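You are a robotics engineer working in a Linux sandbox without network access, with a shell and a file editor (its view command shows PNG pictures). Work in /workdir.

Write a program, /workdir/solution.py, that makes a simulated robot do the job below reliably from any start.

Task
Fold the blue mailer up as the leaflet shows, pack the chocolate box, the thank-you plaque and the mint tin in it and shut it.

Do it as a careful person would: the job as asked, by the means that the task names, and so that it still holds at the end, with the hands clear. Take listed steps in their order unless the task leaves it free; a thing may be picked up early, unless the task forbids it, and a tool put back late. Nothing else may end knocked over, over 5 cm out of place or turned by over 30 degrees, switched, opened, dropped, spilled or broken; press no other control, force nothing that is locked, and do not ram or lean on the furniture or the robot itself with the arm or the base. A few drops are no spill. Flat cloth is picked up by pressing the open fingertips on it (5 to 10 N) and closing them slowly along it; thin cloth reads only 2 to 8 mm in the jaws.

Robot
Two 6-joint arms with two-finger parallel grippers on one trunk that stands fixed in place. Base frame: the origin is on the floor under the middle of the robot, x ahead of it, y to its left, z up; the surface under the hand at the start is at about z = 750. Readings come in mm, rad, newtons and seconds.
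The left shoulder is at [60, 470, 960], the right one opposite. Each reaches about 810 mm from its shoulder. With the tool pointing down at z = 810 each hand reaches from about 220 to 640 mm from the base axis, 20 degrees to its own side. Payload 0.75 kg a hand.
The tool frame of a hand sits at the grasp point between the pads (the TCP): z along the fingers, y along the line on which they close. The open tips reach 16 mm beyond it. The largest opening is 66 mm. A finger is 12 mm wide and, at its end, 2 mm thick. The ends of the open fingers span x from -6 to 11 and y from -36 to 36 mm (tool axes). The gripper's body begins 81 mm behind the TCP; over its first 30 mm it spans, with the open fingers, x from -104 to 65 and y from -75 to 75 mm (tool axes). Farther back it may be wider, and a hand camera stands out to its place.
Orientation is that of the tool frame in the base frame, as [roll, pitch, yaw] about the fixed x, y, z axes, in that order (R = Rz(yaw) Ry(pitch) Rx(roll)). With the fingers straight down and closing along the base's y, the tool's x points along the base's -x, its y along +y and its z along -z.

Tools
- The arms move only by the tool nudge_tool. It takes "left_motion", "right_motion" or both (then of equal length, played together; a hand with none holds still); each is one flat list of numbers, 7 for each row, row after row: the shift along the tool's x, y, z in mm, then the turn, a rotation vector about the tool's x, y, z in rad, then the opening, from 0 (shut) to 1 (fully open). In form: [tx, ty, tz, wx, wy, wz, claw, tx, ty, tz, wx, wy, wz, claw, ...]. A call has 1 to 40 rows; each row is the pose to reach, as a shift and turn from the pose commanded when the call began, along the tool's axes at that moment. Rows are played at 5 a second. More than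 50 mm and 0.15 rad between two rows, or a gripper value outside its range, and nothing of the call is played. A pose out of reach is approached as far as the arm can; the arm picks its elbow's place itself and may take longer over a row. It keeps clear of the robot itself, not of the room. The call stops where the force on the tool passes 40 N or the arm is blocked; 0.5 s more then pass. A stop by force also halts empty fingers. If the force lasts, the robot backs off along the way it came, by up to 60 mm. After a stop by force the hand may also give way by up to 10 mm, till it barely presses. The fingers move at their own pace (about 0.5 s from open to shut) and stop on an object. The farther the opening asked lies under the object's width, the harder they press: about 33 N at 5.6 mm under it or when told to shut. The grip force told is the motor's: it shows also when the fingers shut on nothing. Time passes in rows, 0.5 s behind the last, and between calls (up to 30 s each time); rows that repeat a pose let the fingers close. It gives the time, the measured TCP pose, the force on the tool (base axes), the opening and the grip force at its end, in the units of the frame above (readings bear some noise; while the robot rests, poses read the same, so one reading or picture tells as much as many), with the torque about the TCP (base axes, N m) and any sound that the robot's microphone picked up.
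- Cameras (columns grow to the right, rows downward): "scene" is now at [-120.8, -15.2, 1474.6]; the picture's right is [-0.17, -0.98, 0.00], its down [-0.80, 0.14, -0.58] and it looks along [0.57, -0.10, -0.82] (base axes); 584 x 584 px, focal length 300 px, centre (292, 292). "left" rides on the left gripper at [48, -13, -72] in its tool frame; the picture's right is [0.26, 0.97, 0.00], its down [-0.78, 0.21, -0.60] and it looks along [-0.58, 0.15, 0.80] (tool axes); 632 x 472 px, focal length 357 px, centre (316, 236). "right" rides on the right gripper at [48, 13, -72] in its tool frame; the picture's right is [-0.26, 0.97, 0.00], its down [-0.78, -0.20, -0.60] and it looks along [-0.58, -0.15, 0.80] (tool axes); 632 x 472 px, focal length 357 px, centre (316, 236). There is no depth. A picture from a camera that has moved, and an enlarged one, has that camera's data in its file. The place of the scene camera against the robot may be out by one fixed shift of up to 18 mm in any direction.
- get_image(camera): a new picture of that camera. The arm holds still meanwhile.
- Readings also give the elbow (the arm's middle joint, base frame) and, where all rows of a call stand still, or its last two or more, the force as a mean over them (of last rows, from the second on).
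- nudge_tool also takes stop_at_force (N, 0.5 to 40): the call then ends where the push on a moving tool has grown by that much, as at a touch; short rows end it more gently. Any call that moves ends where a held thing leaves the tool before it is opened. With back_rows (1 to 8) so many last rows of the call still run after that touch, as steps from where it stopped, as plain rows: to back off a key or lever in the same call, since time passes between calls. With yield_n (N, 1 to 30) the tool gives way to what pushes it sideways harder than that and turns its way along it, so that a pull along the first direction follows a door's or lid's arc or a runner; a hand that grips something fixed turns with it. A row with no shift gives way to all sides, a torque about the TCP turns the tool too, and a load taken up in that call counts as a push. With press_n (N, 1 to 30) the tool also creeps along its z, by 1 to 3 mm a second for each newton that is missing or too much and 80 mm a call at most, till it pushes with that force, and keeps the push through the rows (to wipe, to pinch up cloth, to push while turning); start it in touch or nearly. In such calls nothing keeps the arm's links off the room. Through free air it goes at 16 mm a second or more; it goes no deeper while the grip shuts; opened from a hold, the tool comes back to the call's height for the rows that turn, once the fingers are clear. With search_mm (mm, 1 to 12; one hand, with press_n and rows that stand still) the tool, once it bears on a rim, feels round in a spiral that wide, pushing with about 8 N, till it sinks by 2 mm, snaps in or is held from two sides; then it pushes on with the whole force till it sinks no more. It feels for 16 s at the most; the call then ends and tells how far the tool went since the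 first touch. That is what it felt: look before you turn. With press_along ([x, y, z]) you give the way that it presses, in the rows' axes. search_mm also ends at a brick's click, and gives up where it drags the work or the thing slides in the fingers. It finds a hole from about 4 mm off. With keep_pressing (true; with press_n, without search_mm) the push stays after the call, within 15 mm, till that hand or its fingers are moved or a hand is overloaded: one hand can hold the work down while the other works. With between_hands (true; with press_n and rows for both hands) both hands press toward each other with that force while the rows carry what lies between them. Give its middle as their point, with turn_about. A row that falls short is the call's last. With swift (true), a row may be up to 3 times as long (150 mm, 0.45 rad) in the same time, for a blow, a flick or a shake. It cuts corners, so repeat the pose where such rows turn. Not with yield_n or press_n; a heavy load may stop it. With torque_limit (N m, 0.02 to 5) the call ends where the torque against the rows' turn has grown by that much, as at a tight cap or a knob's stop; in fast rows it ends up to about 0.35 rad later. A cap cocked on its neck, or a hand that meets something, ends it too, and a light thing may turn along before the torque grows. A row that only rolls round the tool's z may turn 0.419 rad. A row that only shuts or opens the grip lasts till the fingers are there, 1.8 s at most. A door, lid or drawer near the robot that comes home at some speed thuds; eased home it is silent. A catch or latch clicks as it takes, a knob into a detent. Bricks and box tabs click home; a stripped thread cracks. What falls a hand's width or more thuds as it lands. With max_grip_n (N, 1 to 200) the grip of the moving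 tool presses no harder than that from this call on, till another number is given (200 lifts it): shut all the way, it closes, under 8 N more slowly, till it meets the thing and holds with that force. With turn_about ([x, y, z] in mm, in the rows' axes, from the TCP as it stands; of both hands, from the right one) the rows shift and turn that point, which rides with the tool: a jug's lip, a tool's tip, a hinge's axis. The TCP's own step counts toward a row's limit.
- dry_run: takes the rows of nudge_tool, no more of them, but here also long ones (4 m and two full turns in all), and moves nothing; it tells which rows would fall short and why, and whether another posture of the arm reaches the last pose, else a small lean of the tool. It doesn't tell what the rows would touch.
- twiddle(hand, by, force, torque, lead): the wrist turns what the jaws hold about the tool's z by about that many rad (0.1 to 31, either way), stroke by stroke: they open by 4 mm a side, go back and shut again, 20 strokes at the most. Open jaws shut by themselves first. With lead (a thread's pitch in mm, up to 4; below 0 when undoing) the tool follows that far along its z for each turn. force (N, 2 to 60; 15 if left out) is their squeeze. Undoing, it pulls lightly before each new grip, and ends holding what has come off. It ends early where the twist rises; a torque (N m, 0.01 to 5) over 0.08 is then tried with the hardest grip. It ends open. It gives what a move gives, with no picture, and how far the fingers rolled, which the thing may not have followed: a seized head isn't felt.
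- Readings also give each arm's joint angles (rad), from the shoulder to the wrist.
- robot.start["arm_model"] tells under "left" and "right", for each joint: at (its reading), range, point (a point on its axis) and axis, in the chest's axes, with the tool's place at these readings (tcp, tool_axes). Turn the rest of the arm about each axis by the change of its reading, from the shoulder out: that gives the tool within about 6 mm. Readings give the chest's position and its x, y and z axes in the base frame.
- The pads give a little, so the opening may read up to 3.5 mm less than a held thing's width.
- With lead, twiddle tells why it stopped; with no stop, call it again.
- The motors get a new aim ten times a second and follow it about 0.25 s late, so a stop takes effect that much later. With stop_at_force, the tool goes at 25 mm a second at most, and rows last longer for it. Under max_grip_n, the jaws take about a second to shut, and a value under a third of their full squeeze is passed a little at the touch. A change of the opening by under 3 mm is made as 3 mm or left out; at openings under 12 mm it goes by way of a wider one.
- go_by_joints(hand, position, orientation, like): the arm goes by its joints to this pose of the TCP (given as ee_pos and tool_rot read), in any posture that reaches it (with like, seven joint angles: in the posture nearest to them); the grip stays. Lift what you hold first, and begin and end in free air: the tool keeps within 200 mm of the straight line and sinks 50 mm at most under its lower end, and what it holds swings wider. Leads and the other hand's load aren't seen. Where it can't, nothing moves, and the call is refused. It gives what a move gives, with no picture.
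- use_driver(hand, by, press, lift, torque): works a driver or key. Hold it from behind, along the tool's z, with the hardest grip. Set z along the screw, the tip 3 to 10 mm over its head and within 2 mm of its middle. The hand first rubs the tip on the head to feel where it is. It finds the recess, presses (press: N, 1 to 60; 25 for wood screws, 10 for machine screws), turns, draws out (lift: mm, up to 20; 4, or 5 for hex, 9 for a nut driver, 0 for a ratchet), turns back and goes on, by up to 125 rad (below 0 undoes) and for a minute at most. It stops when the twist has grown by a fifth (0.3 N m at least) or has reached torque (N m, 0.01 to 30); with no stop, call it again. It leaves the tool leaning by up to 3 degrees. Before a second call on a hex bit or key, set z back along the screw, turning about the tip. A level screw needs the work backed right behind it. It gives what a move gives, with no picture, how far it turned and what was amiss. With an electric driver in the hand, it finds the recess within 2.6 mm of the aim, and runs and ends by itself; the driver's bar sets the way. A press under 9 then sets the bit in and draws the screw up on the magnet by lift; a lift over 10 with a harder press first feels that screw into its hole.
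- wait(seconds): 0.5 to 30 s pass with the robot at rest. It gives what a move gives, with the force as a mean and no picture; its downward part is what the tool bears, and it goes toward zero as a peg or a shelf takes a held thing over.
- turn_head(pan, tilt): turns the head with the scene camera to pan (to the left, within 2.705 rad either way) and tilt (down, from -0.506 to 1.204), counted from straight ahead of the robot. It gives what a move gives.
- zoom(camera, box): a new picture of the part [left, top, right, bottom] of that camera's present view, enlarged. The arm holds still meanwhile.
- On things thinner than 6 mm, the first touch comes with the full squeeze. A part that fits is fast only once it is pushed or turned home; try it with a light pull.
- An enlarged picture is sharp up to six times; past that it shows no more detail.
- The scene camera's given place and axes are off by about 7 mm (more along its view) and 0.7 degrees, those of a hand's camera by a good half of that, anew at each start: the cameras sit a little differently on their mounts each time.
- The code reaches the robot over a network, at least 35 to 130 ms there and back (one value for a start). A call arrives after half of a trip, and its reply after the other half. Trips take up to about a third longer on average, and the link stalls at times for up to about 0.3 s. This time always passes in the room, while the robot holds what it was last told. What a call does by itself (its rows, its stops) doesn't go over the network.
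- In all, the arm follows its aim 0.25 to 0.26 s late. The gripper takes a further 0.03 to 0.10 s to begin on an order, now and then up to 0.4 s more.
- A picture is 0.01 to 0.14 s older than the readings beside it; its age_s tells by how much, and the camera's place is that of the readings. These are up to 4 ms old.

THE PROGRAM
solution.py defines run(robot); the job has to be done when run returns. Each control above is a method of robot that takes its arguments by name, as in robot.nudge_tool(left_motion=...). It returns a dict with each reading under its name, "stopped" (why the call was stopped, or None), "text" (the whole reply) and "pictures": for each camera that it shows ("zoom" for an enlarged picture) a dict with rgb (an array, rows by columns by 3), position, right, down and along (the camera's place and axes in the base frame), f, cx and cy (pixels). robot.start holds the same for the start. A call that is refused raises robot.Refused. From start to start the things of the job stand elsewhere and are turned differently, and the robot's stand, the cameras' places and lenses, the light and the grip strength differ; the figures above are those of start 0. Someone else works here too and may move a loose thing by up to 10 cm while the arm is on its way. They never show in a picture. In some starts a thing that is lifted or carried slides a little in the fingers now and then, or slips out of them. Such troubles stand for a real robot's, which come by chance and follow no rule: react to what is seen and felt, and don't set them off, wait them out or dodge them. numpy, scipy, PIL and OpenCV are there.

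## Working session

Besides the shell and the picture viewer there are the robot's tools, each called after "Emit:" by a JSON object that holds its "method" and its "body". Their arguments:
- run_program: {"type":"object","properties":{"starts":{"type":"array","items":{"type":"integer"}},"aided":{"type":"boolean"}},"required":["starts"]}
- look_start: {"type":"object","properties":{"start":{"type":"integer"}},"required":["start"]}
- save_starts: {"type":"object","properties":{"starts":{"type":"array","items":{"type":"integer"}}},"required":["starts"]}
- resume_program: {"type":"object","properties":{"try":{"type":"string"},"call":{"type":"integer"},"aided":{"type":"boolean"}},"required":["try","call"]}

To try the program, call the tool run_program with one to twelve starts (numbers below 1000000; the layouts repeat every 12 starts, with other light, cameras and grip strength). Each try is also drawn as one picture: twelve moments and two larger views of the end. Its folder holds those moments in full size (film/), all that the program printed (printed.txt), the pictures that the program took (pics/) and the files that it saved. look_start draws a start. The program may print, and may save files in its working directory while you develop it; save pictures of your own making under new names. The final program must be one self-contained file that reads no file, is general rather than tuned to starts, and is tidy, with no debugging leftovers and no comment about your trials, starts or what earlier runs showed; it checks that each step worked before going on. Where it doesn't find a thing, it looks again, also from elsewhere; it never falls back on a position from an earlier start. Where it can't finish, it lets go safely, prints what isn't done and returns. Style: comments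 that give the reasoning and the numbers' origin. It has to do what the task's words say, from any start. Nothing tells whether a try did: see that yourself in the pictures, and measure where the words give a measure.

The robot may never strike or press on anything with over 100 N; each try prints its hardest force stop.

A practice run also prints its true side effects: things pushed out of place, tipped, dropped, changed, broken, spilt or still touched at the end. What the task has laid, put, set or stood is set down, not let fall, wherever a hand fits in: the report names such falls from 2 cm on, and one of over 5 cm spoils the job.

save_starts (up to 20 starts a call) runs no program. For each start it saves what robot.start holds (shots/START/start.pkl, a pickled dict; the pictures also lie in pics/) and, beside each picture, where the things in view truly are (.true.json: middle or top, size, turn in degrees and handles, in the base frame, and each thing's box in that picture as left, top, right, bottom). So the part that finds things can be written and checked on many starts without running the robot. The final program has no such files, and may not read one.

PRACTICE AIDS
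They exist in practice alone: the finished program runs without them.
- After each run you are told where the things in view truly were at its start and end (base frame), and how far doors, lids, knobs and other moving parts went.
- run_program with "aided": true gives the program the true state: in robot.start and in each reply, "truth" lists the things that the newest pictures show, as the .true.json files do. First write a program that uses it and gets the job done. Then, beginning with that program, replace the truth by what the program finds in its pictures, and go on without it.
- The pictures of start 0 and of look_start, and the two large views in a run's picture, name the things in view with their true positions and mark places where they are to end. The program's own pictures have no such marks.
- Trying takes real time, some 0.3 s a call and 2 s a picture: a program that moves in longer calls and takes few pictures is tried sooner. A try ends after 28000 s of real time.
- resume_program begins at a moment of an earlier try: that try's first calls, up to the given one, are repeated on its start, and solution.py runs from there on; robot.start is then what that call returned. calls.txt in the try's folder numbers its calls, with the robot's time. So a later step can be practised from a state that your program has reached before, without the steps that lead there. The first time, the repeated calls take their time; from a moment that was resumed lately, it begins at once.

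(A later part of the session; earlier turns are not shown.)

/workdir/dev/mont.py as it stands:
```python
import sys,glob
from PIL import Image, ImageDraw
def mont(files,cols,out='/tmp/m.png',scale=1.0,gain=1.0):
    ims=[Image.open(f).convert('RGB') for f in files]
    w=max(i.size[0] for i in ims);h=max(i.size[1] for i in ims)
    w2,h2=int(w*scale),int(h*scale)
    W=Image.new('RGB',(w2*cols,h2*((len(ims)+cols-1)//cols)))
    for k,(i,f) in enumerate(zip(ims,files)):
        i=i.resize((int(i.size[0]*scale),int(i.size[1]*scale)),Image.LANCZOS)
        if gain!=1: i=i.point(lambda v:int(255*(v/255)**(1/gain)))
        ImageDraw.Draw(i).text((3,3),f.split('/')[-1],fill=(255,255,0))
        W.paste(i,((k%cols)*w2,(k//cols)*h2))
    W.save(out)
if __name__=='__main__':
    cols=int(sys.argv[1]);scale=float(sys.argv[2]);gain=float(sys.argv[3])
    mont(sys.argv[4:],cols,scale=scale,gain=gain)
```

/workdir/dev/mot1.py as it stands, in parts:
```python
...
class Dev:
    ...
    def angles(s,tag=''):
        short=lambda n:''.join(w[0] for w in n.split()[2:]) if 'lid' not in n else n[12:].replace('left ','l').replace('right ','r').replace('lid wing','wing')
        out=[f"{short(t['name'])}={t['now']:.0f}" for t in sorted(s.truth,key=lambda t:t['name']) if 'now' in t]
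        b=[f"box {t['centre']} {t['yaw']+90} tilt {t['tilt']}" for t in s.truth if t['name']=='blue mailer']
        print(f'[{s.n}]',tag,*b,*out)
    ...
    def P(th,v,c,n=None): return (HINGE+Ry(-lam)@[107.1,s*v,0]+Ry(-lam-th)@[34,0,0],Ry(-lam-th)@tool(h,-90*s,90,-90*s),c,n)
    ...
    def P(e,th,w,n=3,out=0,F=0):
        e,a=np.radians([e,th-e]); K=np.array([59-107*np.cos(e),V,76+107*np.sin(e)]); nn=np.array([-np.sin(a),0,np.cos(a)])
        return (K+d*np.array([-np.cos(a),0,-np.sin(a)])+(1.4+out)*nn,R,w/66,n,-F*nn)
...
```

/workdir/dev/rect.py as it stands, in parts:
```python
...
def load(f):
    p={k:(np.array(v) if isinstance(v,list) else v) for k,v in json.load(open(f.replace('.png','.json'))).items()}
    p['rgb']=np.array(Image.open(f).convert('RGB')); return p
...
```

```bash
cd /workdir; for r in 014 015 016 017; do echo "== $r: $(head -1 runs/${r}_start2/calls.txt | cut -c1-80) .. $(wc -l < runs/${r}_start2/calls.txt)"; done; sed -n '/^def main/,$p' runs/017_start2/solution.py | cut -c1-260; head -20 runs/017_start2/printed.txt | cut -c1-200; echo ....; sed -n '/^def main/,$p' runs/041_start2/solution.py | cut -c1-200;  sed -n '/^def main/,$p' runs/042_start2/solution.py | cut -c1-200; sed -n '/^def main/,$p' runs/043_start2/solution.py | cut -c1-200;  sed -n '/^def main/,$p' runs/050_start2/solution.py | cut -c1-260; sed -n '/^def main/,$p' runs/051_start2/solution.py | cut -c1-200
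```

```text
== 014: 1 1.2 s turn_head .. 40
== 015: 1 1.2 s turn_head .. 53
== 016: 1 1.2 s turn_head .. 80
== 017: 1 1.2 s turn_head .. 30
def main(D):
    locate(D)
    R={h:tool(h,-50*SIDE[h],12) for h in HANDS}
    D.run(**{h:[([0,130*SIDE[h],40],R[h],0)] for h in HANDS})
    setdown(D,**{h:((0,130*SIDE[h]),R[h],0,3,4) for h in HANDS})
    goal=lambda h:D.Rb.T@(np.array([385,-20+130*SIDE[h],753])-D.c)
    D.run(**{h:[(goal(h),D.Rb.T@R[h],0,5,[0,0,-4]),(goal(h),None,0,4,[0,0,0]),(goal(h)+[0,0,40],None,0,3)] for h in HANDS})
    locate(D)
    h='right'; s=-1; D.tip[h]=pad(h)
    RH=tool('left',-45,25); RW=tool(h,90,20,90); U=188; H=87.2; E=152
    D.run(left=D.jway('left',[175,60,45],RH,0),right=D.jway(h,[U,s*(E+8),45],RW,1)); D.learn()
    setdown(D,left=((175,60),RH,0,3,10),right=((U,s*(E+7)),RW,1,0,1)); D.show(); D.qs()
    def arc(a,r,Fr=0,Ft=0,n=1):
        a=np.radians(a); e=np.array([0,s*np.cos(a),np.sin(a)]); t=np.array([0,-s*np.sin(a),np.cos(a)])
        return (np.array([U,s*H,1.0])+r*e,RW,1,n,-Fr*e+Ft*t)
    D.run(right=[arc(-0.9,E-H,6,-1,4)]); D.show('poke',[h])
    D.run(right=[arc(a,E-H,6,1) for a in (4,8,12,16,20,25,30,35)]); D.call('wait',seconds=3); ang(D,'up',h,[h])
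    D.run(right=[arc(33,E-H+14,n=2)]); ang(D,'free',h,[h])
    D.view([150,-60,20],200)
15 box [381.3 -17.2] 6.2 
20 box [387.6 -23. ] 2.2 
[23]  l tip [174.2  62.8   4.8] err [-0.8  2.8  1.8] rot [ 0.8  0.1 -0. ] F [-7.6  7.7 19.9] w 0.0
[23]  r tip [ 187.4 -160.6   -0.2] err [-0.6 -1.6 -0.2] rot [-0.2  0.2 -0.1] F [-5.5 -2.5  6.9] w 66.0
left [0.684, 1.025, 0.0, 0.929, 0.066, 0.749, -0.082] bias [-0.05 -0.1  -0.09  0.59 -0.14 -0.25]
right [0.403, 1.098, 0.0, 0.735, 0.457, 1.201, 0.257] bias [ 0.11 -0.74  0.5   0.26 -0.33 -0.11]
[24] poke r tip [ 189.  -152.5    0.5] err [ 1.  -0.5  0.5] rot [ 1.7  0.9 -1.2] F [ -5.6 -13.5   2.6] w 66.0
27 up rwing=40 ([389.0, -24.0, 752.0], 3.0, 0) [ 189.3 -137.3   42.5]
29 free rwing=19 ([389.0, -24.0, 752.0], 3.0, 0) [ 186.1 -152.5   36.8]
[30]  box [389.0, -24.0, 752.0] 3.0 tilt 0 bw=-0 lbe=0 lwing=0 low=0 lwt=0 lid=0 rbe=0 rwing=19 row=0 rwt=0 tf=0
....
def main(D):
    D.fing={'left':0,'right':-1}; D.bias={h:np.zeros(6) for h in HANDS}; locate(D)
    back_wall(D)
def main(D):
    front_wall(D)
    for h,o in (('left','right'),('right','left')):
        s=SIDE[h]
        aside(D,h,tool(h,-90*s,67),0,True); brace(D,o,10); D.show('brace',[o]); scene_ang(D)
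        for end in (-1,1): ear(D,h,end)
        if h=='left': unbrace(D,o)
    locate(D); D.view([0,0,50],220)
def main(D):
    unbrace(D,'right')
    h,o='right','left'; s=-1
    aside(D,h,tool(h,-90*s,67),0,True); brace(D,o,52); D.show('brace',[o]); scene_ang(D)
    for end in (-1,1): ear(D,h,end,wait=0.5)
    locate(D)
    aside(D,h,tool(h,-90*s,20,-90*s),1)
    side_under(D,h); side_roll(D,h)
def main(D):
    h,o='left','right'; s=1; at=side_at(h); kw={'max_grip_n':6}
    def go(way,kw={}):
        D.run(kw,**{h:way}); scene_ang(D,'',[]); D.show('',[h]); print(D.last[h+'_finger_force'])
    go([at(69,16,0,32,(0,1),3)])
    D.fing[h]=s
    P=lambda z,w,n,F=0:at(100,z,0,w,(0,F),n)
    go([P(22,18,4,-2)])
    go([P(26,0,5,-2),P(26,0,3,-2)],kw)
    go([P(18,0,5,3),P(18,0,5,3)],kw)
    go([P(24,0,5,-2),P(16,0,5,3),P(16,0,5,3)],kw)
    D.fing[h]=0; T,R=D.want(h)
    go([(T,R,0.5,3),(T+[0,0,85],R,0.5)],{'max_grip_n':200})
def main(D):
    h,o='left','right'
    seat(D,h); tuck_bend(D,h); wing(D,h)
    unbrace(D,o); aside(D,o,tool(o,90,67),0,True); brace(D,h,52); wing(D,o); unbrace(D,h); aside(D,h,tool(h,0,0),1); locate(D); D.view([30,0,80],200)
```

```bash
mkdir -p /workdir/dev/src; cd /workdir; python3 - <<'E'
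import json
S={}
for i in range(12):
    T=json.load(open(f'shots/{i}/pics/000_scene.true.json')); T=T if isinstance(T,list) else T.get('things',T)
    for t in T: S.setdefault(t['name'],set()).add((tuple(t.get('size',[])),t['centre'][2]))
for k,v in S.items(): print(k,v)
E
cat > dev/src/p1.py <<'E'
"""Folds a roll-end mailer from its flat blank, packs three things in it and shuts it.

The arms' readings are degrees off and the folds need millimetres, so the program first calibrates
both arms and all cameras on the blank's known outline. After that the scene camera measures the
mailer's place and fold angles before and after every step, and a step that has not taken is redone.

Lengths are in mm, forces in N; angles are in degrees, except joint angles (rad).
"""
import cv2
import numpy as np
from scipy import ndimage
from scipy.optimize import least_squares
from scipy.spatial.transform import Rotation


class Trouble(Exception):
    """A step cannot go on as planned."""


# ---------------------------------------------------------------------------------- geometry

def rx(deg):
    c, s = np.cos(np.radians(deg)), np.sin(np.radians(deg))
    return np.array([[1, 0, 0], [0, c, -s], [0, s, c]])


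def ry(deg):
    c, s = np.cos(np.radians(deg)), np.sin(np.radians(deg))
    return np.array([[c, 0, s], [0, 1, 0], [-s, 0, c]])


def rz(deg):
    c, s = np.cos(np.radians(deg)), np.sin(np.radians(deg))
    return np.array([[c, -s, 0], [s, c, 0], [0, 0, 1]])


def rotvec(matrix):
    return Rotation.from_matrix(matrix).as_rotvec()


def rotmat(vector):
    return cv2.Rodrigues(np.array(vector, float))[0]


def unit(v):
    return np.asarray(v, float) / np.linalg.norm(v, axis=-1, keepdims=True)


def wrap(deg, period=360):
    return (deg + period / 2) % period - period / 2


def grid(*axes):
    """All combinations of the axes' values, one to a row."""
    return np.stack(np.meshgrid(*axes, indexing='ij'), -1).reshape(-1, len(axes))


TABLE = 750.0
DECK_X, DECK_Z = 168.0, 833.0     # front top edge of the robot's own deck, which overhangs the table


def placed(pose):
    """Rotation and origin of a frame that lies on the table at pose = (x, y, yaw)."""
    return rz(pose[2]), np.array([pose[0], pose[1], TABLE])


# ---------------------------------------------------------------------------------- the arms

HANDS = ('left', 'right')
SIDE = {'left': 1, 'right': -1}
OTHER = {'left': 'right', 'right': 'left'}

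# Links and joint ranges from robot.start["arm_model"]. Both arms are built alike; the left one
# only counts three of its joints the other way round.
UPPER_ARM, FOREARM, WRIST_TO_TCP = np.array([59.55, 0, 300.0]), 300.0, 199.7
JOINT_MIN = np.array([-3.054, -1.815, 0.035, -3.054, -1.832, -3.054])
JOINT_MAX = np.array([3.054, 1.221, 3.106, 3.054, 2.199, 3.054])
JOINT_SIGN = {'left': np.array([-1, 1, 1, -1, 1, -1]), 'right': np.ones(6)}
FLANGE = np.array([[0, 0, 1.0], [0, 1, 0], [-1, 0, 0]])
DOWN = np.diag([-1.0, 1, -1])
JAWS = 66.0
FINGERTIP = np.array([3.6, 0, 15.4])     # end of the shut fingers in the tool frame, seen by the hand camera


def shoulder(hand):
    return np.array([60.0, 470.0 * SIDE[hand], 960.0])


def chain(hand, q):
    """TCP, tool axes, joint axes and a point on each joint axis."""
    a = np.degrees(q)
    top, turn = shoulder(hand), rz(a[0])
    upper = turn @ ry(a[1])
    elbow = top + upper @ UPPER_ARM
    fore = upper @ ry(a[2] - 90)
    wrist = elbow + fore[:, 0] * FOREARM
    rolled = fore @ rx(a[3])
    end = rolled @ ry(a[4]) @ rx(a[5])
    axes = np.array([[0, 0, 1.0], turn[:, 1], turn[:, 1], fore[:, 0], rolled[:, 1], end[:, 0]])
    return wrist + end[:, 0] * WRIST_TO_TCP, end @ FLANGE, axes, np.array([top, top, elbow, wrist, wrist, wrist])


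def forward(hand, q):
    return chain(hand, q)[:2]


def flipped(q):
    """The other wrist posture that gives the same tool pose."""
    return q + [0, 0, 0, np.pi, -2 * q[4], np.pi]


def inverse(hand, tcp, rot, near=None):
    """Elbow-up joint angles: the wrist posture nearest to near, else the one bent downward."""
    wrist = tcp - rot[:, 2] * WRIST_TO_TCP - shoulder(hand)
    span, upper = np.linalg.norm(wrist), np.linalg.norm(UPPER_ARM)
    if not 30 < span < upper + FOREARM - 0.01:
        raise Trouble(f'the {hand} arm cannot reach that far')
    crank = np.arctan2(UPPER_ARM[0], UPPER_ARM[2])
    q1 = np.arctan2(wrist[1], wrist[0])
    q2 = (np.arctan2(np.hypot(*wrist[:2]), wrist[2]) - crank
          - np.arccos((upper**2 + span**2 - FOREARM**2) / (2 * upper * span)))
    q3 = np.pi + crank - np.arccos((upper**2 + FOREARM**2 - span**2) / (2 * upper * FOREARM))
    m = (rz(np.degrees(q1)) @ ry(np.degrees(q2 + q3) - 90)).T @ rot @ FLANGE.T
    q = np.array([q1, q2, q3, np.arctan2(m[1, 0], -m[2, 0]), np.arccos(np.clip(m[0, 0], -1, 1)),
                  np.arctan2(m[0, 1], m[0, 2])])
    if near is None:
        return q
    return min((near + wrap(k - near, 2 * np.pi) for k in (q, flipped(q))), key=lambda k: np.abs(k - near).sum())


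def tool(azimuth, tilt, roll=0):
    """Fingers that lean by tilt from straight down, toward azimuth.

    At roll 0 the jaws close level and the hand camera is underneath; at 180 it is on top.
    """
    return rz(azimuth) @ ry(-tilt) @ DOWN @ rz(roll)


# ---------------------------------------------------------------------------------- the mailer
# Its frame: origin on the table under the middle of the base, u toward the lid, v to the left.
# All sizes are measured on the flat blank; the creases lie in the card's middle plane.

CARD = 2.8
MID = CARD / 2
HALF_DEPTH, HALF_WIDTH = 56.5, 98.1     # from the middle of the base to its creases
FRONT_EDGE, LID_CREASE, TUCK_CREASE = -130.5, 131.4, 238.5
WING_CREASE, WING_EDGE = 87.2, 152.0
INNER_EDGE = 251.5                      # free edge of an inner wall, between its tabs


class Panel:
    """A flat convex piece of the blank that turns up about hinge (two points, in the turn's sense)."""

    def __init__(self, parent, hinge, outline, cut):
        self.parent, self.outline = parent, np.array(outline, float)
        self.hinge = np.array([*hinge[0], 0.0])
        self.axis = unit(np.array([*hinge[1], 0.0]) - self.hinge)
        ends = np.roll(self.outline, -1, axis=0)
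        self.normals = unit((ends - self.outline)[:, ::-1] * [1, -1])
        self.normals *= np.sign(((self.outline - self.outline.mean(0)) * self.normals).sum(1))[:, None]
        self.reach = (self.outline * self.normals).sum(1)
        # Points every 4 mm along the rim; cut has a "c" for each side that is a cut, not a crease.
        rim = [(*(a + unit(b - a) * along), 0, *normal, 0, kind == 'c')
               for a, b, normal, kind in zip(self.outline, ends, self.normals, cut)
               for length in [np.linalg.norm(b - a)] if length > 6
               for along in np.linspace(2.5, length - 2.5, int(length / 4))]
        rim = np.array([p for p in rim if not is_notch_or_tab(*p[:2])], float)
        self.rim, self.outward, self.cut = rim[:, :3], rim[:, 3:6], rim[:, 6] > 0
        face = grid(*[np.arange(low + 3, high, 12) for low, high in zip(self.outline.min(0), self.outline.max(0))])
        face = np.r_[face[self.outside(face) < -2], (self.rim - 3 * self.outward)[::3, :2]]
        self.face = np.c_[face, np.zeros(len(face))]

    def outside(self, points):
        """How far points of the panel's plane lie outside it; below zero inside."""
        return (points[:, :2] @ self.normals.T - self.reach).max(1)


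def is_notch_or_tab(u, v):
    return (u < FRONT_EDGE + 1 and abs(v) < 14) or (abs(v) > INNER_EDGE - 1 and 16 < abs(u) < 43)


def make_panels():
    def strip(near, far, half):
        return [(near, half), (far, half), (far, -half), (near, -half)]

    def across(u):
        return (u, 0), (u, -np.sign(u))

    tuck = [(TUCK_CREASE, 82), (284, 82), (295, 79), (304, 70.5), (307, 59)]
    panels = {
        'base': Panel(None, across(1), strip(-HALF_DEPTH, HALF_DEPTH, HALF_WIDTH), '----'),
        'front wall': Panel('base', across(-HALF_DEPTH), strip(-HALF_DEPTH, FRONT_EDGE, 94.9), '-c--'),
        'back wall': Panel('base', across(HALF_DEPTH), strip(HALF_DEPTH, LID_CREASE, 94.9), '----'),
        'lid': Panel('back wall', across(LID_CREASE), strip(LID_CREASE, TUCK_CREASE, WING_CREASE), '----'),
        'tuck flap': Panel('lid', across(TUCK_CREASE), tuck + [(u, -v) for u, v in tuck[::-1]], 'c' * 9 + '-')}
    ear = [(59.3, 94.9), (59.3, 143), (63, 146.5), (113.5, 146.5), (127, 121), (128.5, 94.9)]
    wing = [(132, WING_CREASE), (134, 100), (137.5, 111), (146, 124), (160, 138), (178.5, WING_EDGE),
            (209.5, WING_EDGE), (231.5, WING_CREASE)]

    def band(near, far, half_near, half_far):
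        return [(half_near, near), (half_far, far), (-half_far, far), (-half_near, near)]

    for hand, s in SIDE.items():
        for name, parent, outline, cut in (
                ('back ear', 'back wall', ear, 'ccccc-'),
                ('front ear', 'front wall', [(-u, v) for u, v in ear], 'ccccc-'),
                ('wing', 'lid', wing, 'ccccccc-'),
                ('outer wall', 'base', band(HALF_WIDTH, 173.3, 57.5, 57.5), 'c-c-'),
                ('wall top', hand + ' outer wall', band(173.3, 180.1, 53.5, 53.5), 'c-c-'),
                ('inner wall', hand + ' wall top', band(180.1, INNER_EDGE, 53.5, 50.7), 'ccc-')):
            crease = s * outline[0][1]
            panels[f'{hand} {name}'] = Panel(parent, ((0, crease), (s, crease)), np.array(outline) * [1, s], cut)
    return panels


PANELS = make_panels()


def panel_frames(pose, angles):
    """Rotation and origin that carry each panel from the flat blank to where it is folded."""
    rot, origin = placed(pose)
    frames = {None: (rot, origin + [0, 0, MID])}
    for name, panel in PANELS.items():
        rot, origin = frames[panel.parent]
        turn = rotmat(np.radians(angles.get(name, 0)) * panel.axis)
        frames[name] = rot @ turn, origin + rot @ (panel.hinge - turn @ panel.hinge)
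    del frames[None]
    return frames


# The things to pack, in the order of the stack: length, width and height.
THINGS = {'chocolate box': (110, 50, 17), 'thank-you plaque': (90, 52, 16), 'mint tin': (70, 45, 16)}
E
python3 - <<'E'
import pickle,numpy as np
log=pickle.load(open('/workdir/runs/005_start2/log.pkl','rb')); print(len(log)); P=[e for e in log if e['kind']=='pic']; print(len(P),P[0]['r'].keys())
E
python3 dev/mont.py 4 0.5 1.0 $(ls runs/005_start2/pics/*left.png | head -4) $(ls runs/005_start2/pics/*right.png | head -4)
```

```text
107
52 dict_keys(['stopped', 'time_s', 'left_ee_pos', 'left_tool_rot', 'left_contact_force', 'left_mean force', 'left_torque', 'left_width', 'left_finger_force', 'left_joint angles', 'left_elbow', 'right_ee_pos', 'right_tool_rot', 'right_contact_force', 'right_mean force', 'right_torque', 'right_width', 'right_finger_force', 'right_joint angles', 'right_elbow', "left joints allow a turn about the tool's z of", 'chest position', 'chest axes', 'head pan, tilt', 'truth'])Traceback (most recent call last):
  File "<stdin>", line 5, in <module>
KeyError: 'centre'
```

View /tmp/m.png

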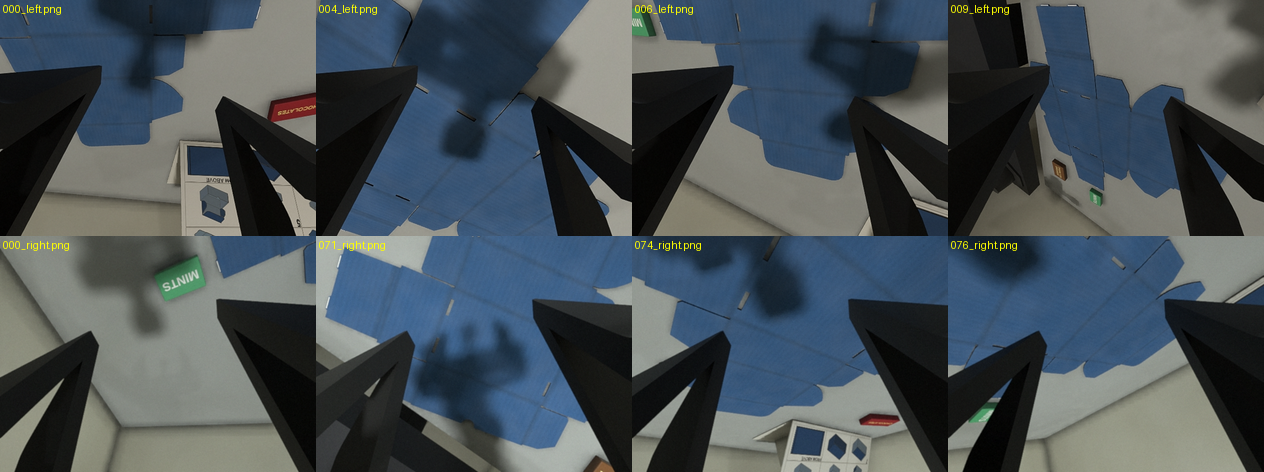

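```bash
cd /workdir; cat > dev/src/p2.py <<'E'


# ---------------------------------------------------------------------------------- pictures

class View:
    """A picture with its camera's place. Whatever lies behind the deck or the balls counts as unseen."""

    def __init__(self, picture, balls=()):
        self.f, self.centre = picture['f'], np.array([picture['cx'], picture['cy']])
        self.given = np.array(picture['position']), np.c_[picture['right'], picture['down'], picture['along']]
        self.eye, self.axes = self.given
        self.balls = balls
        self.rgb = cv2.GaussianBlur(picture['rgb'].astype(np.float32), (0, 0), 0.7)
        red, blue = self.rgb[..., 0], self.rgb[..., 2]
        self.chroma = blue - red
        # In light or shade the card's (b - r) / (b + r) is over 0.3; table and robot stay under 0.1.
        self.blue = np.clip((self.chroma / (blue + red + 12) - 0.1) / 0.2, 0, 1)

    def project(self, points, camera=None):
        eye, axes = camera or (self.eye, self.axes)
        local = (points - eye) @ axes
        return self.centre + self.f * local[..., :2] / np.maximum(local[..., 2:], 1)

    def on_level(self, pixels, z):
        rays = np.c_[(pixels - self.centre) / self.f, np.ones(len(pixels))] @ self.axes.T
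        return self.eye + rays * (z - self.eye[2]) / rays[:, 2:]

    def pixels_per_mm(self, point):
        return self.f / ((point - self.eye) @ self.axes[:, 2])

    @staticmethod
    def sample(image, pixels, outside=0.0):
        return ndimage.map_coordinates(image, [pixels[..., 1] - 0.5, pixels[..., 0] - 0.5], order=1, cval=outside)

    def unseen(self, points):
        rays = points - self.eye
        hidden = (points + rays * (DECK_Z - points[..., 2:]) / rays[..., 2:])[..., 0] < DECK_X + 4
        hidden &= (points[..., 2] < DECK_Z) & (self.eye[2] > DECK_Z)
        length = np.linalg.norm(rays, axis=-1)
        for centre, radius in self.balls:
            along = rays @ (centre - self.eye) / length
            hidden |= (along < length + radius / 2) & (((centre - self.eye)**2).sum() - along**2 < radius**2)
        return hidden


def shifted(camera, change):
    """A camera moved by change[:3] and turned by change[3:] degrees, both along its own axes."""
    eye, axes = camera
    return eye + axes @ change[:3], axes @ rotmat(np.radians(change[3:]))


class Edges:
    """Where the rims of the panels should show in a view, and where the blue really ends near them.

    A rim shows against the table, or, where it is cut, by the brown flutes of its cut face.
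    """

    def __init__(self, view, frames, reach, names=PANELS, against_table=False):
        parts = []
        for name in names:
            (rot, origin), panel = frames[name], PANELS[name]
            lift = MID * np.sign((view.eye - origin) @ rot[:, 2])
            local, count = panel.rim + [0, 0, lift], len(panel.rim)
            parts.append((np.full(count, name, object), local, local @ rot.T + origin, panel.outward @ rot.T,
                          np.tile(rot[:, 2], (count, 1)), panel.cut))
        owner, local, points, outward, normal, cut = map(np.concatenate, zip(*parts))
        rays = unit(points - view.eye)
        squareness = np.abs((rays * normal).sum(1))
        cut_face = -(rays * outward).sum(1) * CARD
        hidden, backed = view.unseen(points), np.zeros(len(points), bool)
        for name, frame in frames.items():
            depth, gap = self._pierce(view.eye, points, name, frame)
            hidden |= (owner != name) & (gap < 1.5) & (depth < 0.998)
            backed |= (owner != name) & (self._pierce(view.eye, points + 3 * outward, name, frame)[1] < 0.5)
        pixels = view.project(points)
        margin = np.minimum(pixels, np.array(view.blue.shape[::-1]) - pixels).min(1)
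        use = ~hidden & (squareness > 0.15) & (margin > 6) & ((points - view.eye) @ view.axes[:, 2] > 20)
        use &= ~backed if against_table else ~backed | (cut & (cut_face > 1.2))
        pixels, points, outward = pixels[use], points[use], outward[use]
        along = unit(view.project(points + np.cross(outward, normal[use])) - pixels)
        across = along[:, ::-1] * [1, -1]
        across *= np.sign(((view.project(points + outward) - pixels) * across).sum(1))[:, None]
        offset, found = self._search(view, pixels, across, reach, against_table)
        self.expected = owner[use]
        self.owner, self.local, self.points = self.expected[found], local[use][found], points[found]
        self.seen, self.across = (pixels + across * offset[:, None])[found], across[found]
        self.offset, self.view = offset[found], view

    @staticmethod
    def _pierce(eye, points, name, frame):
        """Where the rays to the points meet a panel: as a share of their length, and how far they miss it."""
        rot, origin = frame
        start, rays = (eye - origin) @ rot, (points - eye) @ rot
        steep = np.where(np.abs(rays[:, 2]) < 1e-6, 1e-6, rays[:, 2])
        depth = -start[2] / steep
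        slant = np.minimum(MID * np.hypot(rays[:, 0], rays[:, 1]) / np.abs(steep), 30)
        return depth, PANELS[name].outside(start + rays * depth[:, None]) - slant

    @staticmethod
    def _search(view, pixels, across, reach, against_table):
        """The steepest fall of the blue within reach pixels of each point, to a part of a pixel."""
        steps = np.arange(-reach - 5, reach + 5.01, 0.5)
        lines = pixels[:, None] + across[:, None] * steps[None, :, None]
        blue, chroma = view.sample(view.blue, lines), view.sample(view.chroma, lines)

        def ahead(values, shift):
            return values[:, 10 + shift:len(steps) - 10 + shift]

        good = ahead(blue, -5) - np.minimum(ahead(blue, 3), ahead(blue, 6)) > 0.5
        if against_table:     # the table is redder than the card; the black fingers are not
            red = view.sample(view.rgb[..., 0], lines)
            good &= ahead(red, 10) > np.maximum(1.3 * ahead(red, -5), 30)
        fall = (ahead(chroma, -1) - ahead(chroma, 1)) / (np.abs(ahead(chroma, -5)) + 10)
        merit = np.where(good, fall, 0) * (1 - 0.4 * np.abs(steps[10:-10]) / reach)
        rows, best = np.arange(len(pixels)), merit.argmax(1)
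        window = np.clip(best[:, None] + np.arange(-3, 4), 0, fall.shape[1] - 1)
        weight = np.maximum((ahead(chroma, -1) - ahead(chroma, 1))[rows[:, None], window], 1e-3)**2
        return (steps[10:-10][window] * weight).sum(1) / weight.sum(1), merit[rows, best] > 0.08

    def misfit(self, frames=None, camera=None):
        """Pixels by which the found edges miss the rims, for other folds or another camera."""
        points = self.points
        if frames:
            points = points.copy()
            for name in set(self.owner):
                mine = self.owner == name
                points[mine] = self.local[mine] @ frames[name][0].T + frames[name][1]
        return ((self.view.project(points, camera) - self.seen) * self.across).sum(1)

    def support(self, names=PANELS):
        """How many rim points of these panels were found, and how many should have been."""
        return tuple(sum(name in names for name in owners) for owners in (self.owner, self.expected))


def robust_fit(misfit, size, spread, scale):
    """Least squares that lets outliers go; spread is how far each unknown is expected to stray from 0."""
    def residuals(x):
        errors = misfit(x) / scale
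        return np.r_[np.sign(errors) * np.sqrt(np.log1p(errors**2)), x / spread]
    return least_squares(residuals, np.zeros(size), x_scale=spread, max_nfev=25, xtol=1e-5, ftol=1e-5).x


def face_points(angles):
    """Points spread over all the card, in the mailer's own frame."""
    frames = panel_frames((0, 0, 0), angles)
    return np.concatenate([PANELS[name].face @ rot.T + origin for name, (rot, origin) in frames.items()])


def search_mailer(view, pose, angles, span=160, turn=48):
    """The pose near the given one at which most of the card falls on blue."""
    points = face_points(angles)[::6]
    for span, turn, count in ((span, turn, 21), (span / 8, turn / 6, 9), (span / 32, turn / 24, 7)):
        blue = cv2.GaussianBlur(view.blue, (0, 0), span / count * view.pixels_per_mm(placed(pose)[1]) + 0.1)
        shifts = grid(*[np.linspace(-span, span, count)] * 2, [0]) + [*pose[:2], 0]
        scores = []
        for yaw in pose[2] + np.linspace(-turn, turn, count):
            spots = (points @ rz(yaw).T)[None] + shifts[:, None]
            score = np.where(view.unseen(spots), 0.6, view.sample(blue, view.project(spots), 0.6)).mean(1)
            scores.append((score.max(), *shifts[score.argmax(), :2], yaw))
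        pose = np.array(max(scores)[1:])
    return pose


def fit_mailer(view, pose, angles, free, reaches=(10, 5, 2.5)):
    """Refines the pose and the free fold angles; reaches are in mm. Also gives the edges that fit."""
    scale = view.pixels_per_mm(placed(pose)[1])
    pose, angles = np.array(pose, float), dict(angles)

    def changed(x):
        return pose + x[:3], {**angles, **{name: angles[name] + d for name, d in zip(free, x[3:])}}

    for reach in reaches:
        edges = Edges(view, panel_frames(pose, angles), reach * scale)
        pose, angles = changed(robust_fit(lambda x: edges.misfit(panel_frames(*changed(x))), 3 + len(free),
                                          np.array([20, 20, 10] + [3] * len(free)), reach * scale / 3))
    return pose, angles, Edges(view, panel_frames(pose, angles), 2 * scale)


def carried(name, unless=()):
    """A panel and those that hang on it, short of the ones in unless."""
    return [name] + [below for child, panel in PANELS.items() if panel.parent == name and child not in unless
                     for below in carried(child, unless)]


def scan_angle(view, pose, angles, name, low, high, unknown=()):
    """The fold angle at which most of a panel's rim lies on edges of the picture."""
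    reach, names = 2.5 * view.pixels_per_mm(placed(pose)[1]), carried(name, unknown)

    def score(angle):
        edges = Edges(view, panel_frames(pose, {**angles, name: angle}), reach, names)
        return (1.5 - 0.5 * np.abs(edges.offset) / reach).sum() - 0.5 * len(edges.expected)

    return max(np.arange(low, high + 0.1, 2.0), key=score)


# ---------------------------------------------------------------------------------- calibration

class Calibration:
    """What is wrong in the readings: for each arm an offset of each joint, a shift of its foot and
    a shift and turn of its camera; for the scene camera a shift and turn."""

    # Expected sizes, from the task's figures: degrees for joints and turns, mm for shifts.
    ARM_SPREAD = [2, 1.5, 1.5, 5, 2, 3] + [6] * 3 + [4] * 3 + [0.5] * 3
    SPREAD = np.array(ARM_SPREAD * 2 + [12] * 3 + [1] * 3, float)

    def __init__(self):
        self.values = np.zeros(len(self.SPREAD))
        self.shots = []     # (camera, view, read joint angles, number of the blank's pose)
        self.poses = []

    def arm(self, hand, values=None):
        part = (self.values if values is None else values)[15 * HANDS.index(hand):]
        return np.radians(part[:6]), part[6:9], part[9:15]

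    def camera(self, name, view, q=None, values=None):
        values = self.values if values is None else values
        if name == 'scene':
            return shifted(view.given, values[30:36])
        offsets, shift, mount = self.arm(name, values)
        (read_tcp, read_rot), (tcp, rot) = forward(name, q), forward(name, q + offsets)
        turn = rot @ read_rot.T
        return shifted((tcp + shift + turn @ (view.given[0] - read_tcp), turn @ view.given[1]), mount)

    def blank_at(self, pose):
        """The pictures that follow show the flat blank near this pose."""
        self.poses.append(np.array(pose, float))

    def add(self, name, view, q=None):
        """Takes in a picture of the flat blank, with its camera set roughly right."""
        view.eye, view.axes = self.camera(name, view, q)
        frames = panel_frames(self.poses[-1], {})
        if name != 'scene':
            self._aim(view, frames)
        for reach in (24, 12, 6, 3) if name != 'scene' else (8, 4):
            edges = Edges(view, frames, reach, against_table=True)
            camera = view.eye, view.axes
            change = robust_fit(lambda x: edges.misfit(camera=shifted(camera, x)), 6,
                                np.array([10.0] * 3 + [3] * 3), reach / 4)
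            view.eye, view.axes = shifted(camera, change)
        self.shots.append((name, view, q, len(self.poses) - 1))

    @staticmethod
    def _aim(view, frames):
        """Turns a hand camera till blue lies inside the blank's outline and table outside it."""
        inside = np.concatenate([(PANELS[n].rim - 10 * PANELS[n].outward) @ r.T + o for n, (r, o) in frames.items()])
        outside = np.concatenate([(PANELS[n].rim + 14 * PANELS[n].outward) @ r.T + o for n, (r, o) in frames.items()])
        clear = np.min([PANELS[n].outside((outside - o) @ r) for n, (r, o) in frames.items()], axis=0) > 8
        vote = np.where((view.blue < 0.5) & (view.rgb.max(2) < 45), 0, view.blue - 0.5)     # fingers abstain
        vote = cv2.GaussianBlur(vote.astype(np.float32), (0, 0), 5)

        def score(turn):
            camera = shifted((view.eye, view.axes), np.r_[0, 0, 0, turn])
            return (view.sample(vote, view.project(inside[clear], camera)).sum()
                    - view.sample(vote, view.project(outside[clear], camera)).sum())

        turns = grid(np.arange(-12, 12.1, 2), np.arange(-12, 12.1, 2), np.arange(-10, 10.1, 2.5))
        view.eye, view.axes = shifted((view.eye, view.axes), np.r_[0, 0, 0, max(turns, key=score)])

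    def solve(self):
        """Fits all unknowns to all pictures; gives each picture's share of rim found within 2 pixels."""
        size = len(self.SPREAD)
        for reach, scale in ((3, 20), (12, 4), (5, 1.2), (3, 0.8)):
            found = [Edges(view, panel_frames(self.poses[k], {}), reach, against_table=True)
                     for _, view, _, k in self.shots]

            def misfit(x):
                errors = []
                for (name, view, q, k), edges in zip(self.shots, found):
                    # Moving the blank looks the same as moving the camera the other way.
                    eye, axes = self.camera(name, view, q, x[:size])
                    (rot, origin), (new_rot, new_origin) = placed(self.poses[k]), placed(
                        self.poses[k] + x[size + 3 * k:size + 3 * k + 3])
                    back = rot @ new_rot.T
                    errors.append(edges.misfit(camera=(origin + back @ (eye - new_origin), back @ axes)))
                return np.concatenate(errors)

            spread = np.r_[self.SPREAD, [30, 30, 10] * len(self.poses)]
            x = robust_fit(misfit, spread, scale, np.r_[self.values, np.zeros(len(spread) - size)])
            self.values = x[:size]
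            self.poses = list(self.poses + x[size:].reshape(-1, 3))
            for name, view, q, _ in self.shots:
                view.eye, view.axes = self.camera(name, view, q)
        return [Edges(view, panel_frames(self.poses[k], {}), 2, against_table=True).support()
                for _, view, _, k in self.shots]
E
python3 - <<'E'
import re
p='/workdir/dev/src/p2.py'; s=open(p).read()
s=s.replace('''def robust_fit(misfit, size, spread, scale):
    """Least squares that lets outliers go; spread is how far each unknown is expected to stray from 0."""
    def residuals(x):
        errors = misfit(x) / scale
        return np.r_[np.sign(errors) * np.sqrt(np.log1p(errors**2)), x / spread]
    return least_squares(residuals, np.zeros(size), x_scale=spread, max_nfev=25, xtol=1e-5, ftol=1e-5).x
''','''def robust_fit(misfit, spread, scale, start=None):
    """Least squares in which errors well over scale count for little.

    spread is how far each unknown is expected to lie from 0.
    """
    spread = np.array(spread, float)
    x = np.zeros(len(spread)) if start is None else start
    for _ in range(8):
        errors = misfit(x) / scale
        slopes = np.array([(misfit(x + step) / scale - errors) * 1e3 for step in np.diag(spread * 1e-3)])
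        weighted = slopes / (1 + errors**2)
        step = np.linalg.solve(weighted @ slopes.T + np.eye(len(x)), -weighted @ errors - x / spread)
        x = x + step * spread
        if np.abs(step).max() < 0.002:
            break
    return x
''')
s=s.replace('''changed(robust_fit(lambda x: edges.misfit(panel_frames(*changed(x))), 3 + len(free),
                                          np.array([20, 20, 10] + [3] * len(free)), reach * scale / 3))''','''changed(robust_fit(lambda x: edges.misfit(panel_frames(*changed(x))),
                                          [20, 20, 10] + [3] * len(free), reach * scale / 3))''')
s=s.replace('''robust_fit(lambda x: edges.misfit(camera=shifted(camera, x)), 6,
                                np.array([10.0] * 3 + [3] * 3), reach / 4)''','''robust_fit(lambda x: edges.misfit(camera=shifted(camera, x)), [10] * 3 + [3] * 3, reach / 4)''')
open(p,'w').write(s)
p='/workdir/dev/src/p1.py'; s=open(p).read(); s=s.replace('from scipy.optimize import least_squares\n',''); open(p,'w').write(s)
E
cat > dev/L.py <<'E'
import pickle,json,time,glob,sys,os
for f in sorted(glob.glob('/workdir/dev/src/p*.py')): exec(compile(open(f).read(),f,'exec'))
np.set_printoptions(suppress=True,linewidth=200)
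def qread(r,h):
    return inverse(h,np.array(r[h+'_ee_pos']),Rotation.from_euler('xyz',r[h+'_tool_rot']).as_matrix(),np.delete(r[h+'_joint angles'],2)*JOINT_SIGN[h])
def draw(view,pose,angles,out=None,reach=2,**k):
    im=np.clip(255*(view.rgb/255)**0.7,0,255).astype(np.uint8).copy(); F=panel_frames(pose,angles)
    for n,(R,t) in F.items():
        q=view.project(np.c_[PANELS[n].outline,np.zeros(len(PANELS[n].outline))]@R.T+t); cv2.polylines(im,[np.round(np.clip(q-0.5,-3000,3000)*8).astype(np.int32)],True,(255,255,255),1,cv2.LINE_AA,3) if k.get('wire') else None
    e=Edges(view,F,reach*view.pixels_per_mm(placed(pose)[1]))
    for p in e.seen: cv2.circle(im,tuple(np.round(p-0.5).astype(int)),1,(0,255,0),-1)
    if out: cv2.imwrite(out,im[...,::-1])
    return im
E
cat > /tmp/t.py <<'E'
exec(open('/workdir/dev/L.py').read())
log=[e for e in pickle.load(open('/workdir/runs/005_start2/log.pkl','rb')) if e['kind']=='pic']
s=pickle.load(open('/workdir/shots/2/start.pkl','rb'))
v=View(s['pictures']['scene']); t=time.time(); pose=search_mailer(v,(320,-30,0),{}); print(pose,time.time()-t); pose,_,e=fit_mailer(v,pose,{},[]); print(pose,e.support())
def go(idx):
    C=Calibration(); C.blank_at(pose); C.add('scene',v); t=time.time()
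    for i in idx: e=log[i]; C.add(e['cam'],View(e['pic']),qread(e['r'],e['cam']))
    t1=time.time(); sup=C.solve(); print('time',round(t1-t,1),round(time.time()-t1,1)); print(C.values[:15].round(2),C.values[15:30].round(2),C.values[30:].round(2),C.poses,sep='\n')
    return C,sup
C,sup=go(range(52)); print([f'{a}/{b}' for a,b in sup])
print([round(float(np.sqrt((Edges(v,panel_frames(C.poses[0],{}),3,against_table=True).offset**2).mean())),2) for _,v,_,_ in C.shots])
pickle.dump((C.values,C.poses),open('/tmp/cal.pkl','wb'))
E
python3 /tmp/t.py
```

```text
[337.66666667 -53.66666667  17.2       ] 0.3140568733215332
[350.17231916 -62.33168765  15.58777572] (359, 428)
time 12.8 7.8
[-0.74 -0.11  0.33  3.05  0.77 -1.38  2.58 -3.44  0.04 -1.46  0.86  4.19  0.15 -0.14 -0.25]
[ 1.87  0.26 -0.39 -6.43 -0.26  1.39 -1.2   4.25 -0.85  2.79  0.07  7.16 -0.05 -0.42  0.22]
[ 2.77  1.7  -7.19 -0.07 -0.14 -0.42]
[array([346.46771834, -65.23571574,  15.93207313])]
['339/384', '89/194', '193/238', '301/401', '243/335', '161/226', '287/337', '188/231', '250/376', '279/373', '293/402', '322/395', '158/209', '258/331', '146/188', '215/286', '301/387', '275/381', '184/257', '196/294', '198/310', '236/284', '137/258', '218/332', '208/217', '303/380', '112/155', '158/232', '141/247', '165/255', '222/314', '200/310', '166/241', '196/275', '143/170', '286/363', '53/124', '229/329', '220/353', '200/243', '145/166', '236/343', '156/237', '151/256', '96/148', '176/309', '154/213', '175/222', '127/194', '199/294', '128/221', '230/288', '85/106']
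[0.31, 1.09, 0.91, 0.51, 0.47, 0.86, 0.46, 0.56, 0.43, 0.62, 0.73, 0.58, 0.66, 0.78, 1.01, 0.77, 0.39, 0.56, 0.83, 0.5, 0.7, 0.6, 0.81, 0.44, 0.64, 0.42, 0.84, 0.72, 0.65, 0.75, 0.34, 0.35, 0.49, 0.5, 0.59, 0.66, 0.81, 0.49, 0.52, 0.6, 0.65, 0.6, 0.65, 0.81, 0.51, 0.43, 0.75, 0.79, 0.84, 0.56, 0.3, 0.82, 0.67]
```

```bash
cd /workdir; cat > /tmp/t2.py <<'E'
exec(open('/workdir/dev/L.py').read())
log=[e for e in pickle.load(open('/workdir/runs/005_start2/log.pkl','rb')) if e['kind']=='pic']
s=pickle.load(open('/workdir/shots/2/start.pkl','rb'))
W={h:[] for h in HANDS}
for r in (17,41,42,43,48,49,51,52,55):
    for e in pickle.load(open(f'/workdir/runs/{r:03d}_start2/log.pkl','rb')):
        if e['kind']=='move':
            for h in e['hands']:
                q=qread(e['r'],h)
                if forward(h,q)[0][2]<850: W[h].append(q)
pickle.dump(W,open('/workdir/dev/work.pkl','wb'))
full=pickle.load(open('/tmp/cal.pkl','rb'))
def tips(val,pose):
    C=Calibration(); C.values=val; out={}; R,o=placed(pose)
    for h in HANDS:
        off,sh,_=C.arm(h); out[h]=np.array([R.T@(P+sh+Q@FINGERTIP-o) for P,Q in (forward(h,q+off) for q in W[h])])
    return out
ref=tips(full[0],full[1][0])
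def cmp(tag,T): print(tag,*[f'{h[0]} mean {(T[h]-ref[h]).mean(0).round(1)} sd {(T[h]-ref[h]).std(0).round(1)} max {np.linalg.norm(T[h]-ref[h],axis=1).max():.1f}' for h in HANDS])
dev=np.zeros(36); dev[:9]=[-1.09,-0.31,0.58,2.97,0.67,-1.64,5.5,-1.8,-0.9]; dev[15:24]=[1.77,0.34,-0.35,-6.45,-0.26,1.83,-3.2,6.3,-1.]
cmp('dev',tips(dev,(346,-65,16)))
rng=np.random.default_rng(0)
for k in range(4):
    idx=list(rng.choice(26,9,replace=False))+list(26+rng.choice(26,9,replace=False))
    C=Calibration(); C.blank_at((350.2,-62.3,15.6)); C.add('scene',View(s['pictures']['scene']))
    for i in idx: e=log[i]; C.add(e['cam'],View(e['pic']),qread(e['r'],e['cam']))
    C.solve(); cmp('sub',tips(C.values,C.poses[0]))
C.values=full[0]; ims=[]
for i in (3,30):
    e=log[i]; h=e['cam']; q=qread(e['r'],h); v=View(e['pic']); v.eye,v.axes=C.camera(h,v,q); off,sh,_=C.arm(h); P,R=forward(h,q+off); w=e['r'][h+'_width']
    for sg in (1,-1):
        X=np.array([[x,sg*(w/2+y),15.4] for x,y in ((-1.4,0),(8.6,0),(8.6,2),(-1.4,2))])@R.T+P+sh; p=v.project(X); c=p.mean(0).astype(int)
        im=cv2.resize(np.clip(255*(e['pic']['rgb'][c[1]-30:c[1]+30,c[0]-30:c[0]+30]/255)**0.5,0,255).astype(np.uint8),None,fx=5,fy=5,interpolation=cv2.INTER_CUBIC)
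        cv2.polylines(im,[np.round((p-c+30)*5).astype(np.int32)],True,(255,255,0),1); ims.append(im)
cv2.imwrite('/tmp/m.png',np.hstack(ims)[...,::-1])
E
python3 /tmp/t2.py
```

```text
dev l mean [ 0.7 -0.4 -0.4] sd [0.6 0.6 0.3] max 2.7 r mean [-1.1  1.1 -1. ] sd [0.4 0.2 0.2] max 2.6
sub l mean [ 0.4 -0.  -0.2] sd [0.2 0.1 0.1] max 1.0 r mean [-0.4 -0.2  0.4] sd [0.2 0.1 0.1] max 0.9
sub l mean [ 0.4 -0.4 -0.3] sd [0.2 0.2 0.2] max 1.1 r mean [-0.3  0.4 -0.1] sd [0.2 0.1 0.1] max 0.7
sub l mean [-0.   0.  -0.2] sd [0.1 0.1 0.1] max 0.5 r mean [-0.2  0.1  0.9] sd [0.2 0.2 0.1] max 1.2
sub l mean [0.  0.7 0.8] sd [0.1 0.1 0.1] max 1.3 r mean [-0.   0.2 -0.3] sd [0.1 0.1 0.1] max 0.5
```

View /tmp/m.png

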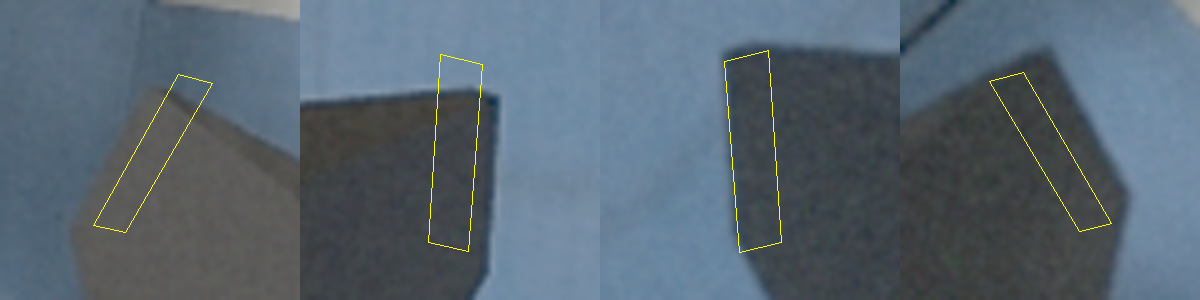

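```bash
cd /workdir; python3 - <<'E'
p='/workdir/dev/src/p2.py'; s=open(p).read()
s=s.replace('''    def solve(self):
''','''    def _fingertips(self, hand, reach):
        """Ties the hand camera to the open fingertips: gives their misfit as a function of the unknowns."""
        _, view, q, _ = next(shot for shot in self.shots if shot[0] == hand)
        # The fingers stand still in all of a hand's pictures, dark against whatever passes behind them.
        image = np.percentile([shot[1].rgb[..., 2] for shot in self.shots if shot[0] == hand], 70, axis=0)
        read_tcp, read_rot = forward(hand, q)
        nominal = (view.given[0] - read_tcp) @ read_rot, read_rot.T @ view.given[1]
        camera = shifted(nominal, self.arm(hand)[2])
        points, across = [], []
        for side in (1, -1):
            corners = (FINGER + [0, JAWS / 2, 0]) * [1, side, 1]
            pixels = view.project(corners, camera)
            hull = cv2.convexHull(pixels.astype(np.float32), returnPoints=False).ravel()
            for a, b in map(sorted, zip(hull, np.roll(hull, -1))):
                length = np.linalg.norm(corners[b] - corners[a])
                if a < 4 and length > 5:
                    normal = unit(pixels[b] - pixels[a])[::-1] * [1, -1]
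                    for along in np.arange(2, min(length - 1.5, 14), 0.5):
                        points.append(corners[a] + (corners[b] - corners[a]) * along / length)
                        across.append(normal * np.sign(normal @ (pixels[a] - pixels.mean(0))))
        points, across = np.array(points), np.array(across)
        steps, pixels = np.arange(-reach, reach + 0.1, 0.25), view.project(points, camera)
        lines = pixels[:, None] + across[:, None] * steps[None, :, None]
        rise = view.sample(image, lines + across[:, None]) - view.sample(image, lines - across[:, None])
        seen = pixels + across * steps[rise.argmax(1), None]
        return lambda x: ((view.project(points, shifted(nominal, self.arm(hand, x)[2])) - seen) * across).sum(1)

    def solve(self):
''')
s=s.replace('''                     for _, view, _, k in self.shots]

            def misfit(x):
                errors = []
''','''                     for _, view, _, k in self.shots]
            tips = [self._fingertips(hand, 3 * reach) for hand in HANDS
                    if scale < 10 and any(shot[0] == hand for shot in self.shots)]

            def misfit(x):
                errors = [tip(x) for tip in tips]
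''')
open(p,'w').write(s)
p='/workdir/dev/src/p1.py'; s=open(p).read()
s=s.replace('''FINGERTIP = np.array([3.6, 0, 15.4])     # end of the shut fingers in the tool frame, seen by the hand camera
''','''# One finger of the shut hand in the tool frame, as the hand cameras show it: the corners of its end,
# then those 48 mm farther back. Its outer flank thus slopes by 24 degrees.
FINGER = np.array([(x, y, 15.4) for x in (-1.4, 8.6) for y in (0, 2)]
                  + [(x, y, -33) for x in (-21, 21.5) for y in (4, 23.5)])
FINGERTIP = np.array([3.6, 0, 15.4])
''')
open(p,'w').write(s)
s=open('/tmp/t2.py').read()
s=s.replace("ref=tips(full[0],full[1][0])","""C=Calibration(); C.blank_at((350.2,-62.3,15.6)); C.add('scene',View(s['pictures']['scene']))
for e in log: C.add(e['cam'],View(e['pic']),qread(e['r'],e['cam']))
C.solve(); full=C.values,C.poses; print(C.values[:15].round(2),C.values[15:30].round(2),C.values[30:].round(2),sep='\\n'); print([C._fingertips(h,5)(C.values).round(1)[::5] for h in HANDS]); pickle.dump(full,open('/workdir/dev/cal2.pkl','wb'))
ref=tips(full[0],full[1][0])""")
open('/tmp/t2.py','w').write(s)
E
python3 /tmp/t2.py
```

```text
[-0.73 -0.1   0.33  3.06  0.78  1.49  2.63 -3.43  0.04 -3.89  0.82  4.04  0.11  1.58 -2.57]
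[ 1.9   0.32 -0.43 -6.44 -0.24  3.19 -0.98  4.39 -0.75  1.39 -0.31  6.84 -0.12  0.65 -1.21]
[ 2.72  1.72 -7.18 -0.07 -0.15 -0.43]
[array([-1. , -1. , -0.2,  0.5,  0.5, -4.5, -5. , -5. ,  0. ,  0.2,  0.5,  0.7,  1.5, -1.8, -0.5, -5. , -5. , -5. , -5. , -5. ,  5. ,  2.7,  0.2,  1. ,  1.8]), array([-4. , -3.5, -3.3, -3. , -2.8, -5. , -5. , -5. , -0.8,  0.2,  1.3,  1.3,  2.3, -0.8, -0.5, -0.5, -0.2,  3.7,  4.5,  5. ,  5. ,  5. , -0.3, -0.3, -0.3])]
dev l mean [ 0.6 -0.3 -0.2] sd [0.6 0.6 0.2] max 2.7 r mean [-1.2  1.1 -0.8] sd [0.5 0.3 0.1] max 2.7
sub l mean [ 1.  -1.9 -1.3] sd [0.2 0.3 0.3] max 3.0 r mean [-0.3  0.  -0.3] sd [0.1 0.1 0.1] max 0.7
sub l mean [ 0.5 -1.5 -1.1] sd [0.2 0.4 0.4] max 2.3 r mean [ 0.7  0.5 -1.1] sd [0.6 0.3 0.4] max 2.8
sub l mean [ 0.5 -0.8 -0.8] sd [0.2 0.3 0.3] max 1.6 r mean [ 0.2  0.7 -0.2] sd [0.3 0.2 0.3] max 1.3
sub l mean [ 0.  -0.4  0.1] sd [0.2 0.1 0.1] max 0.7 r mean [-0.   0.2 -0.5] sd [0.2 0.1 0.1] max 0.7
```

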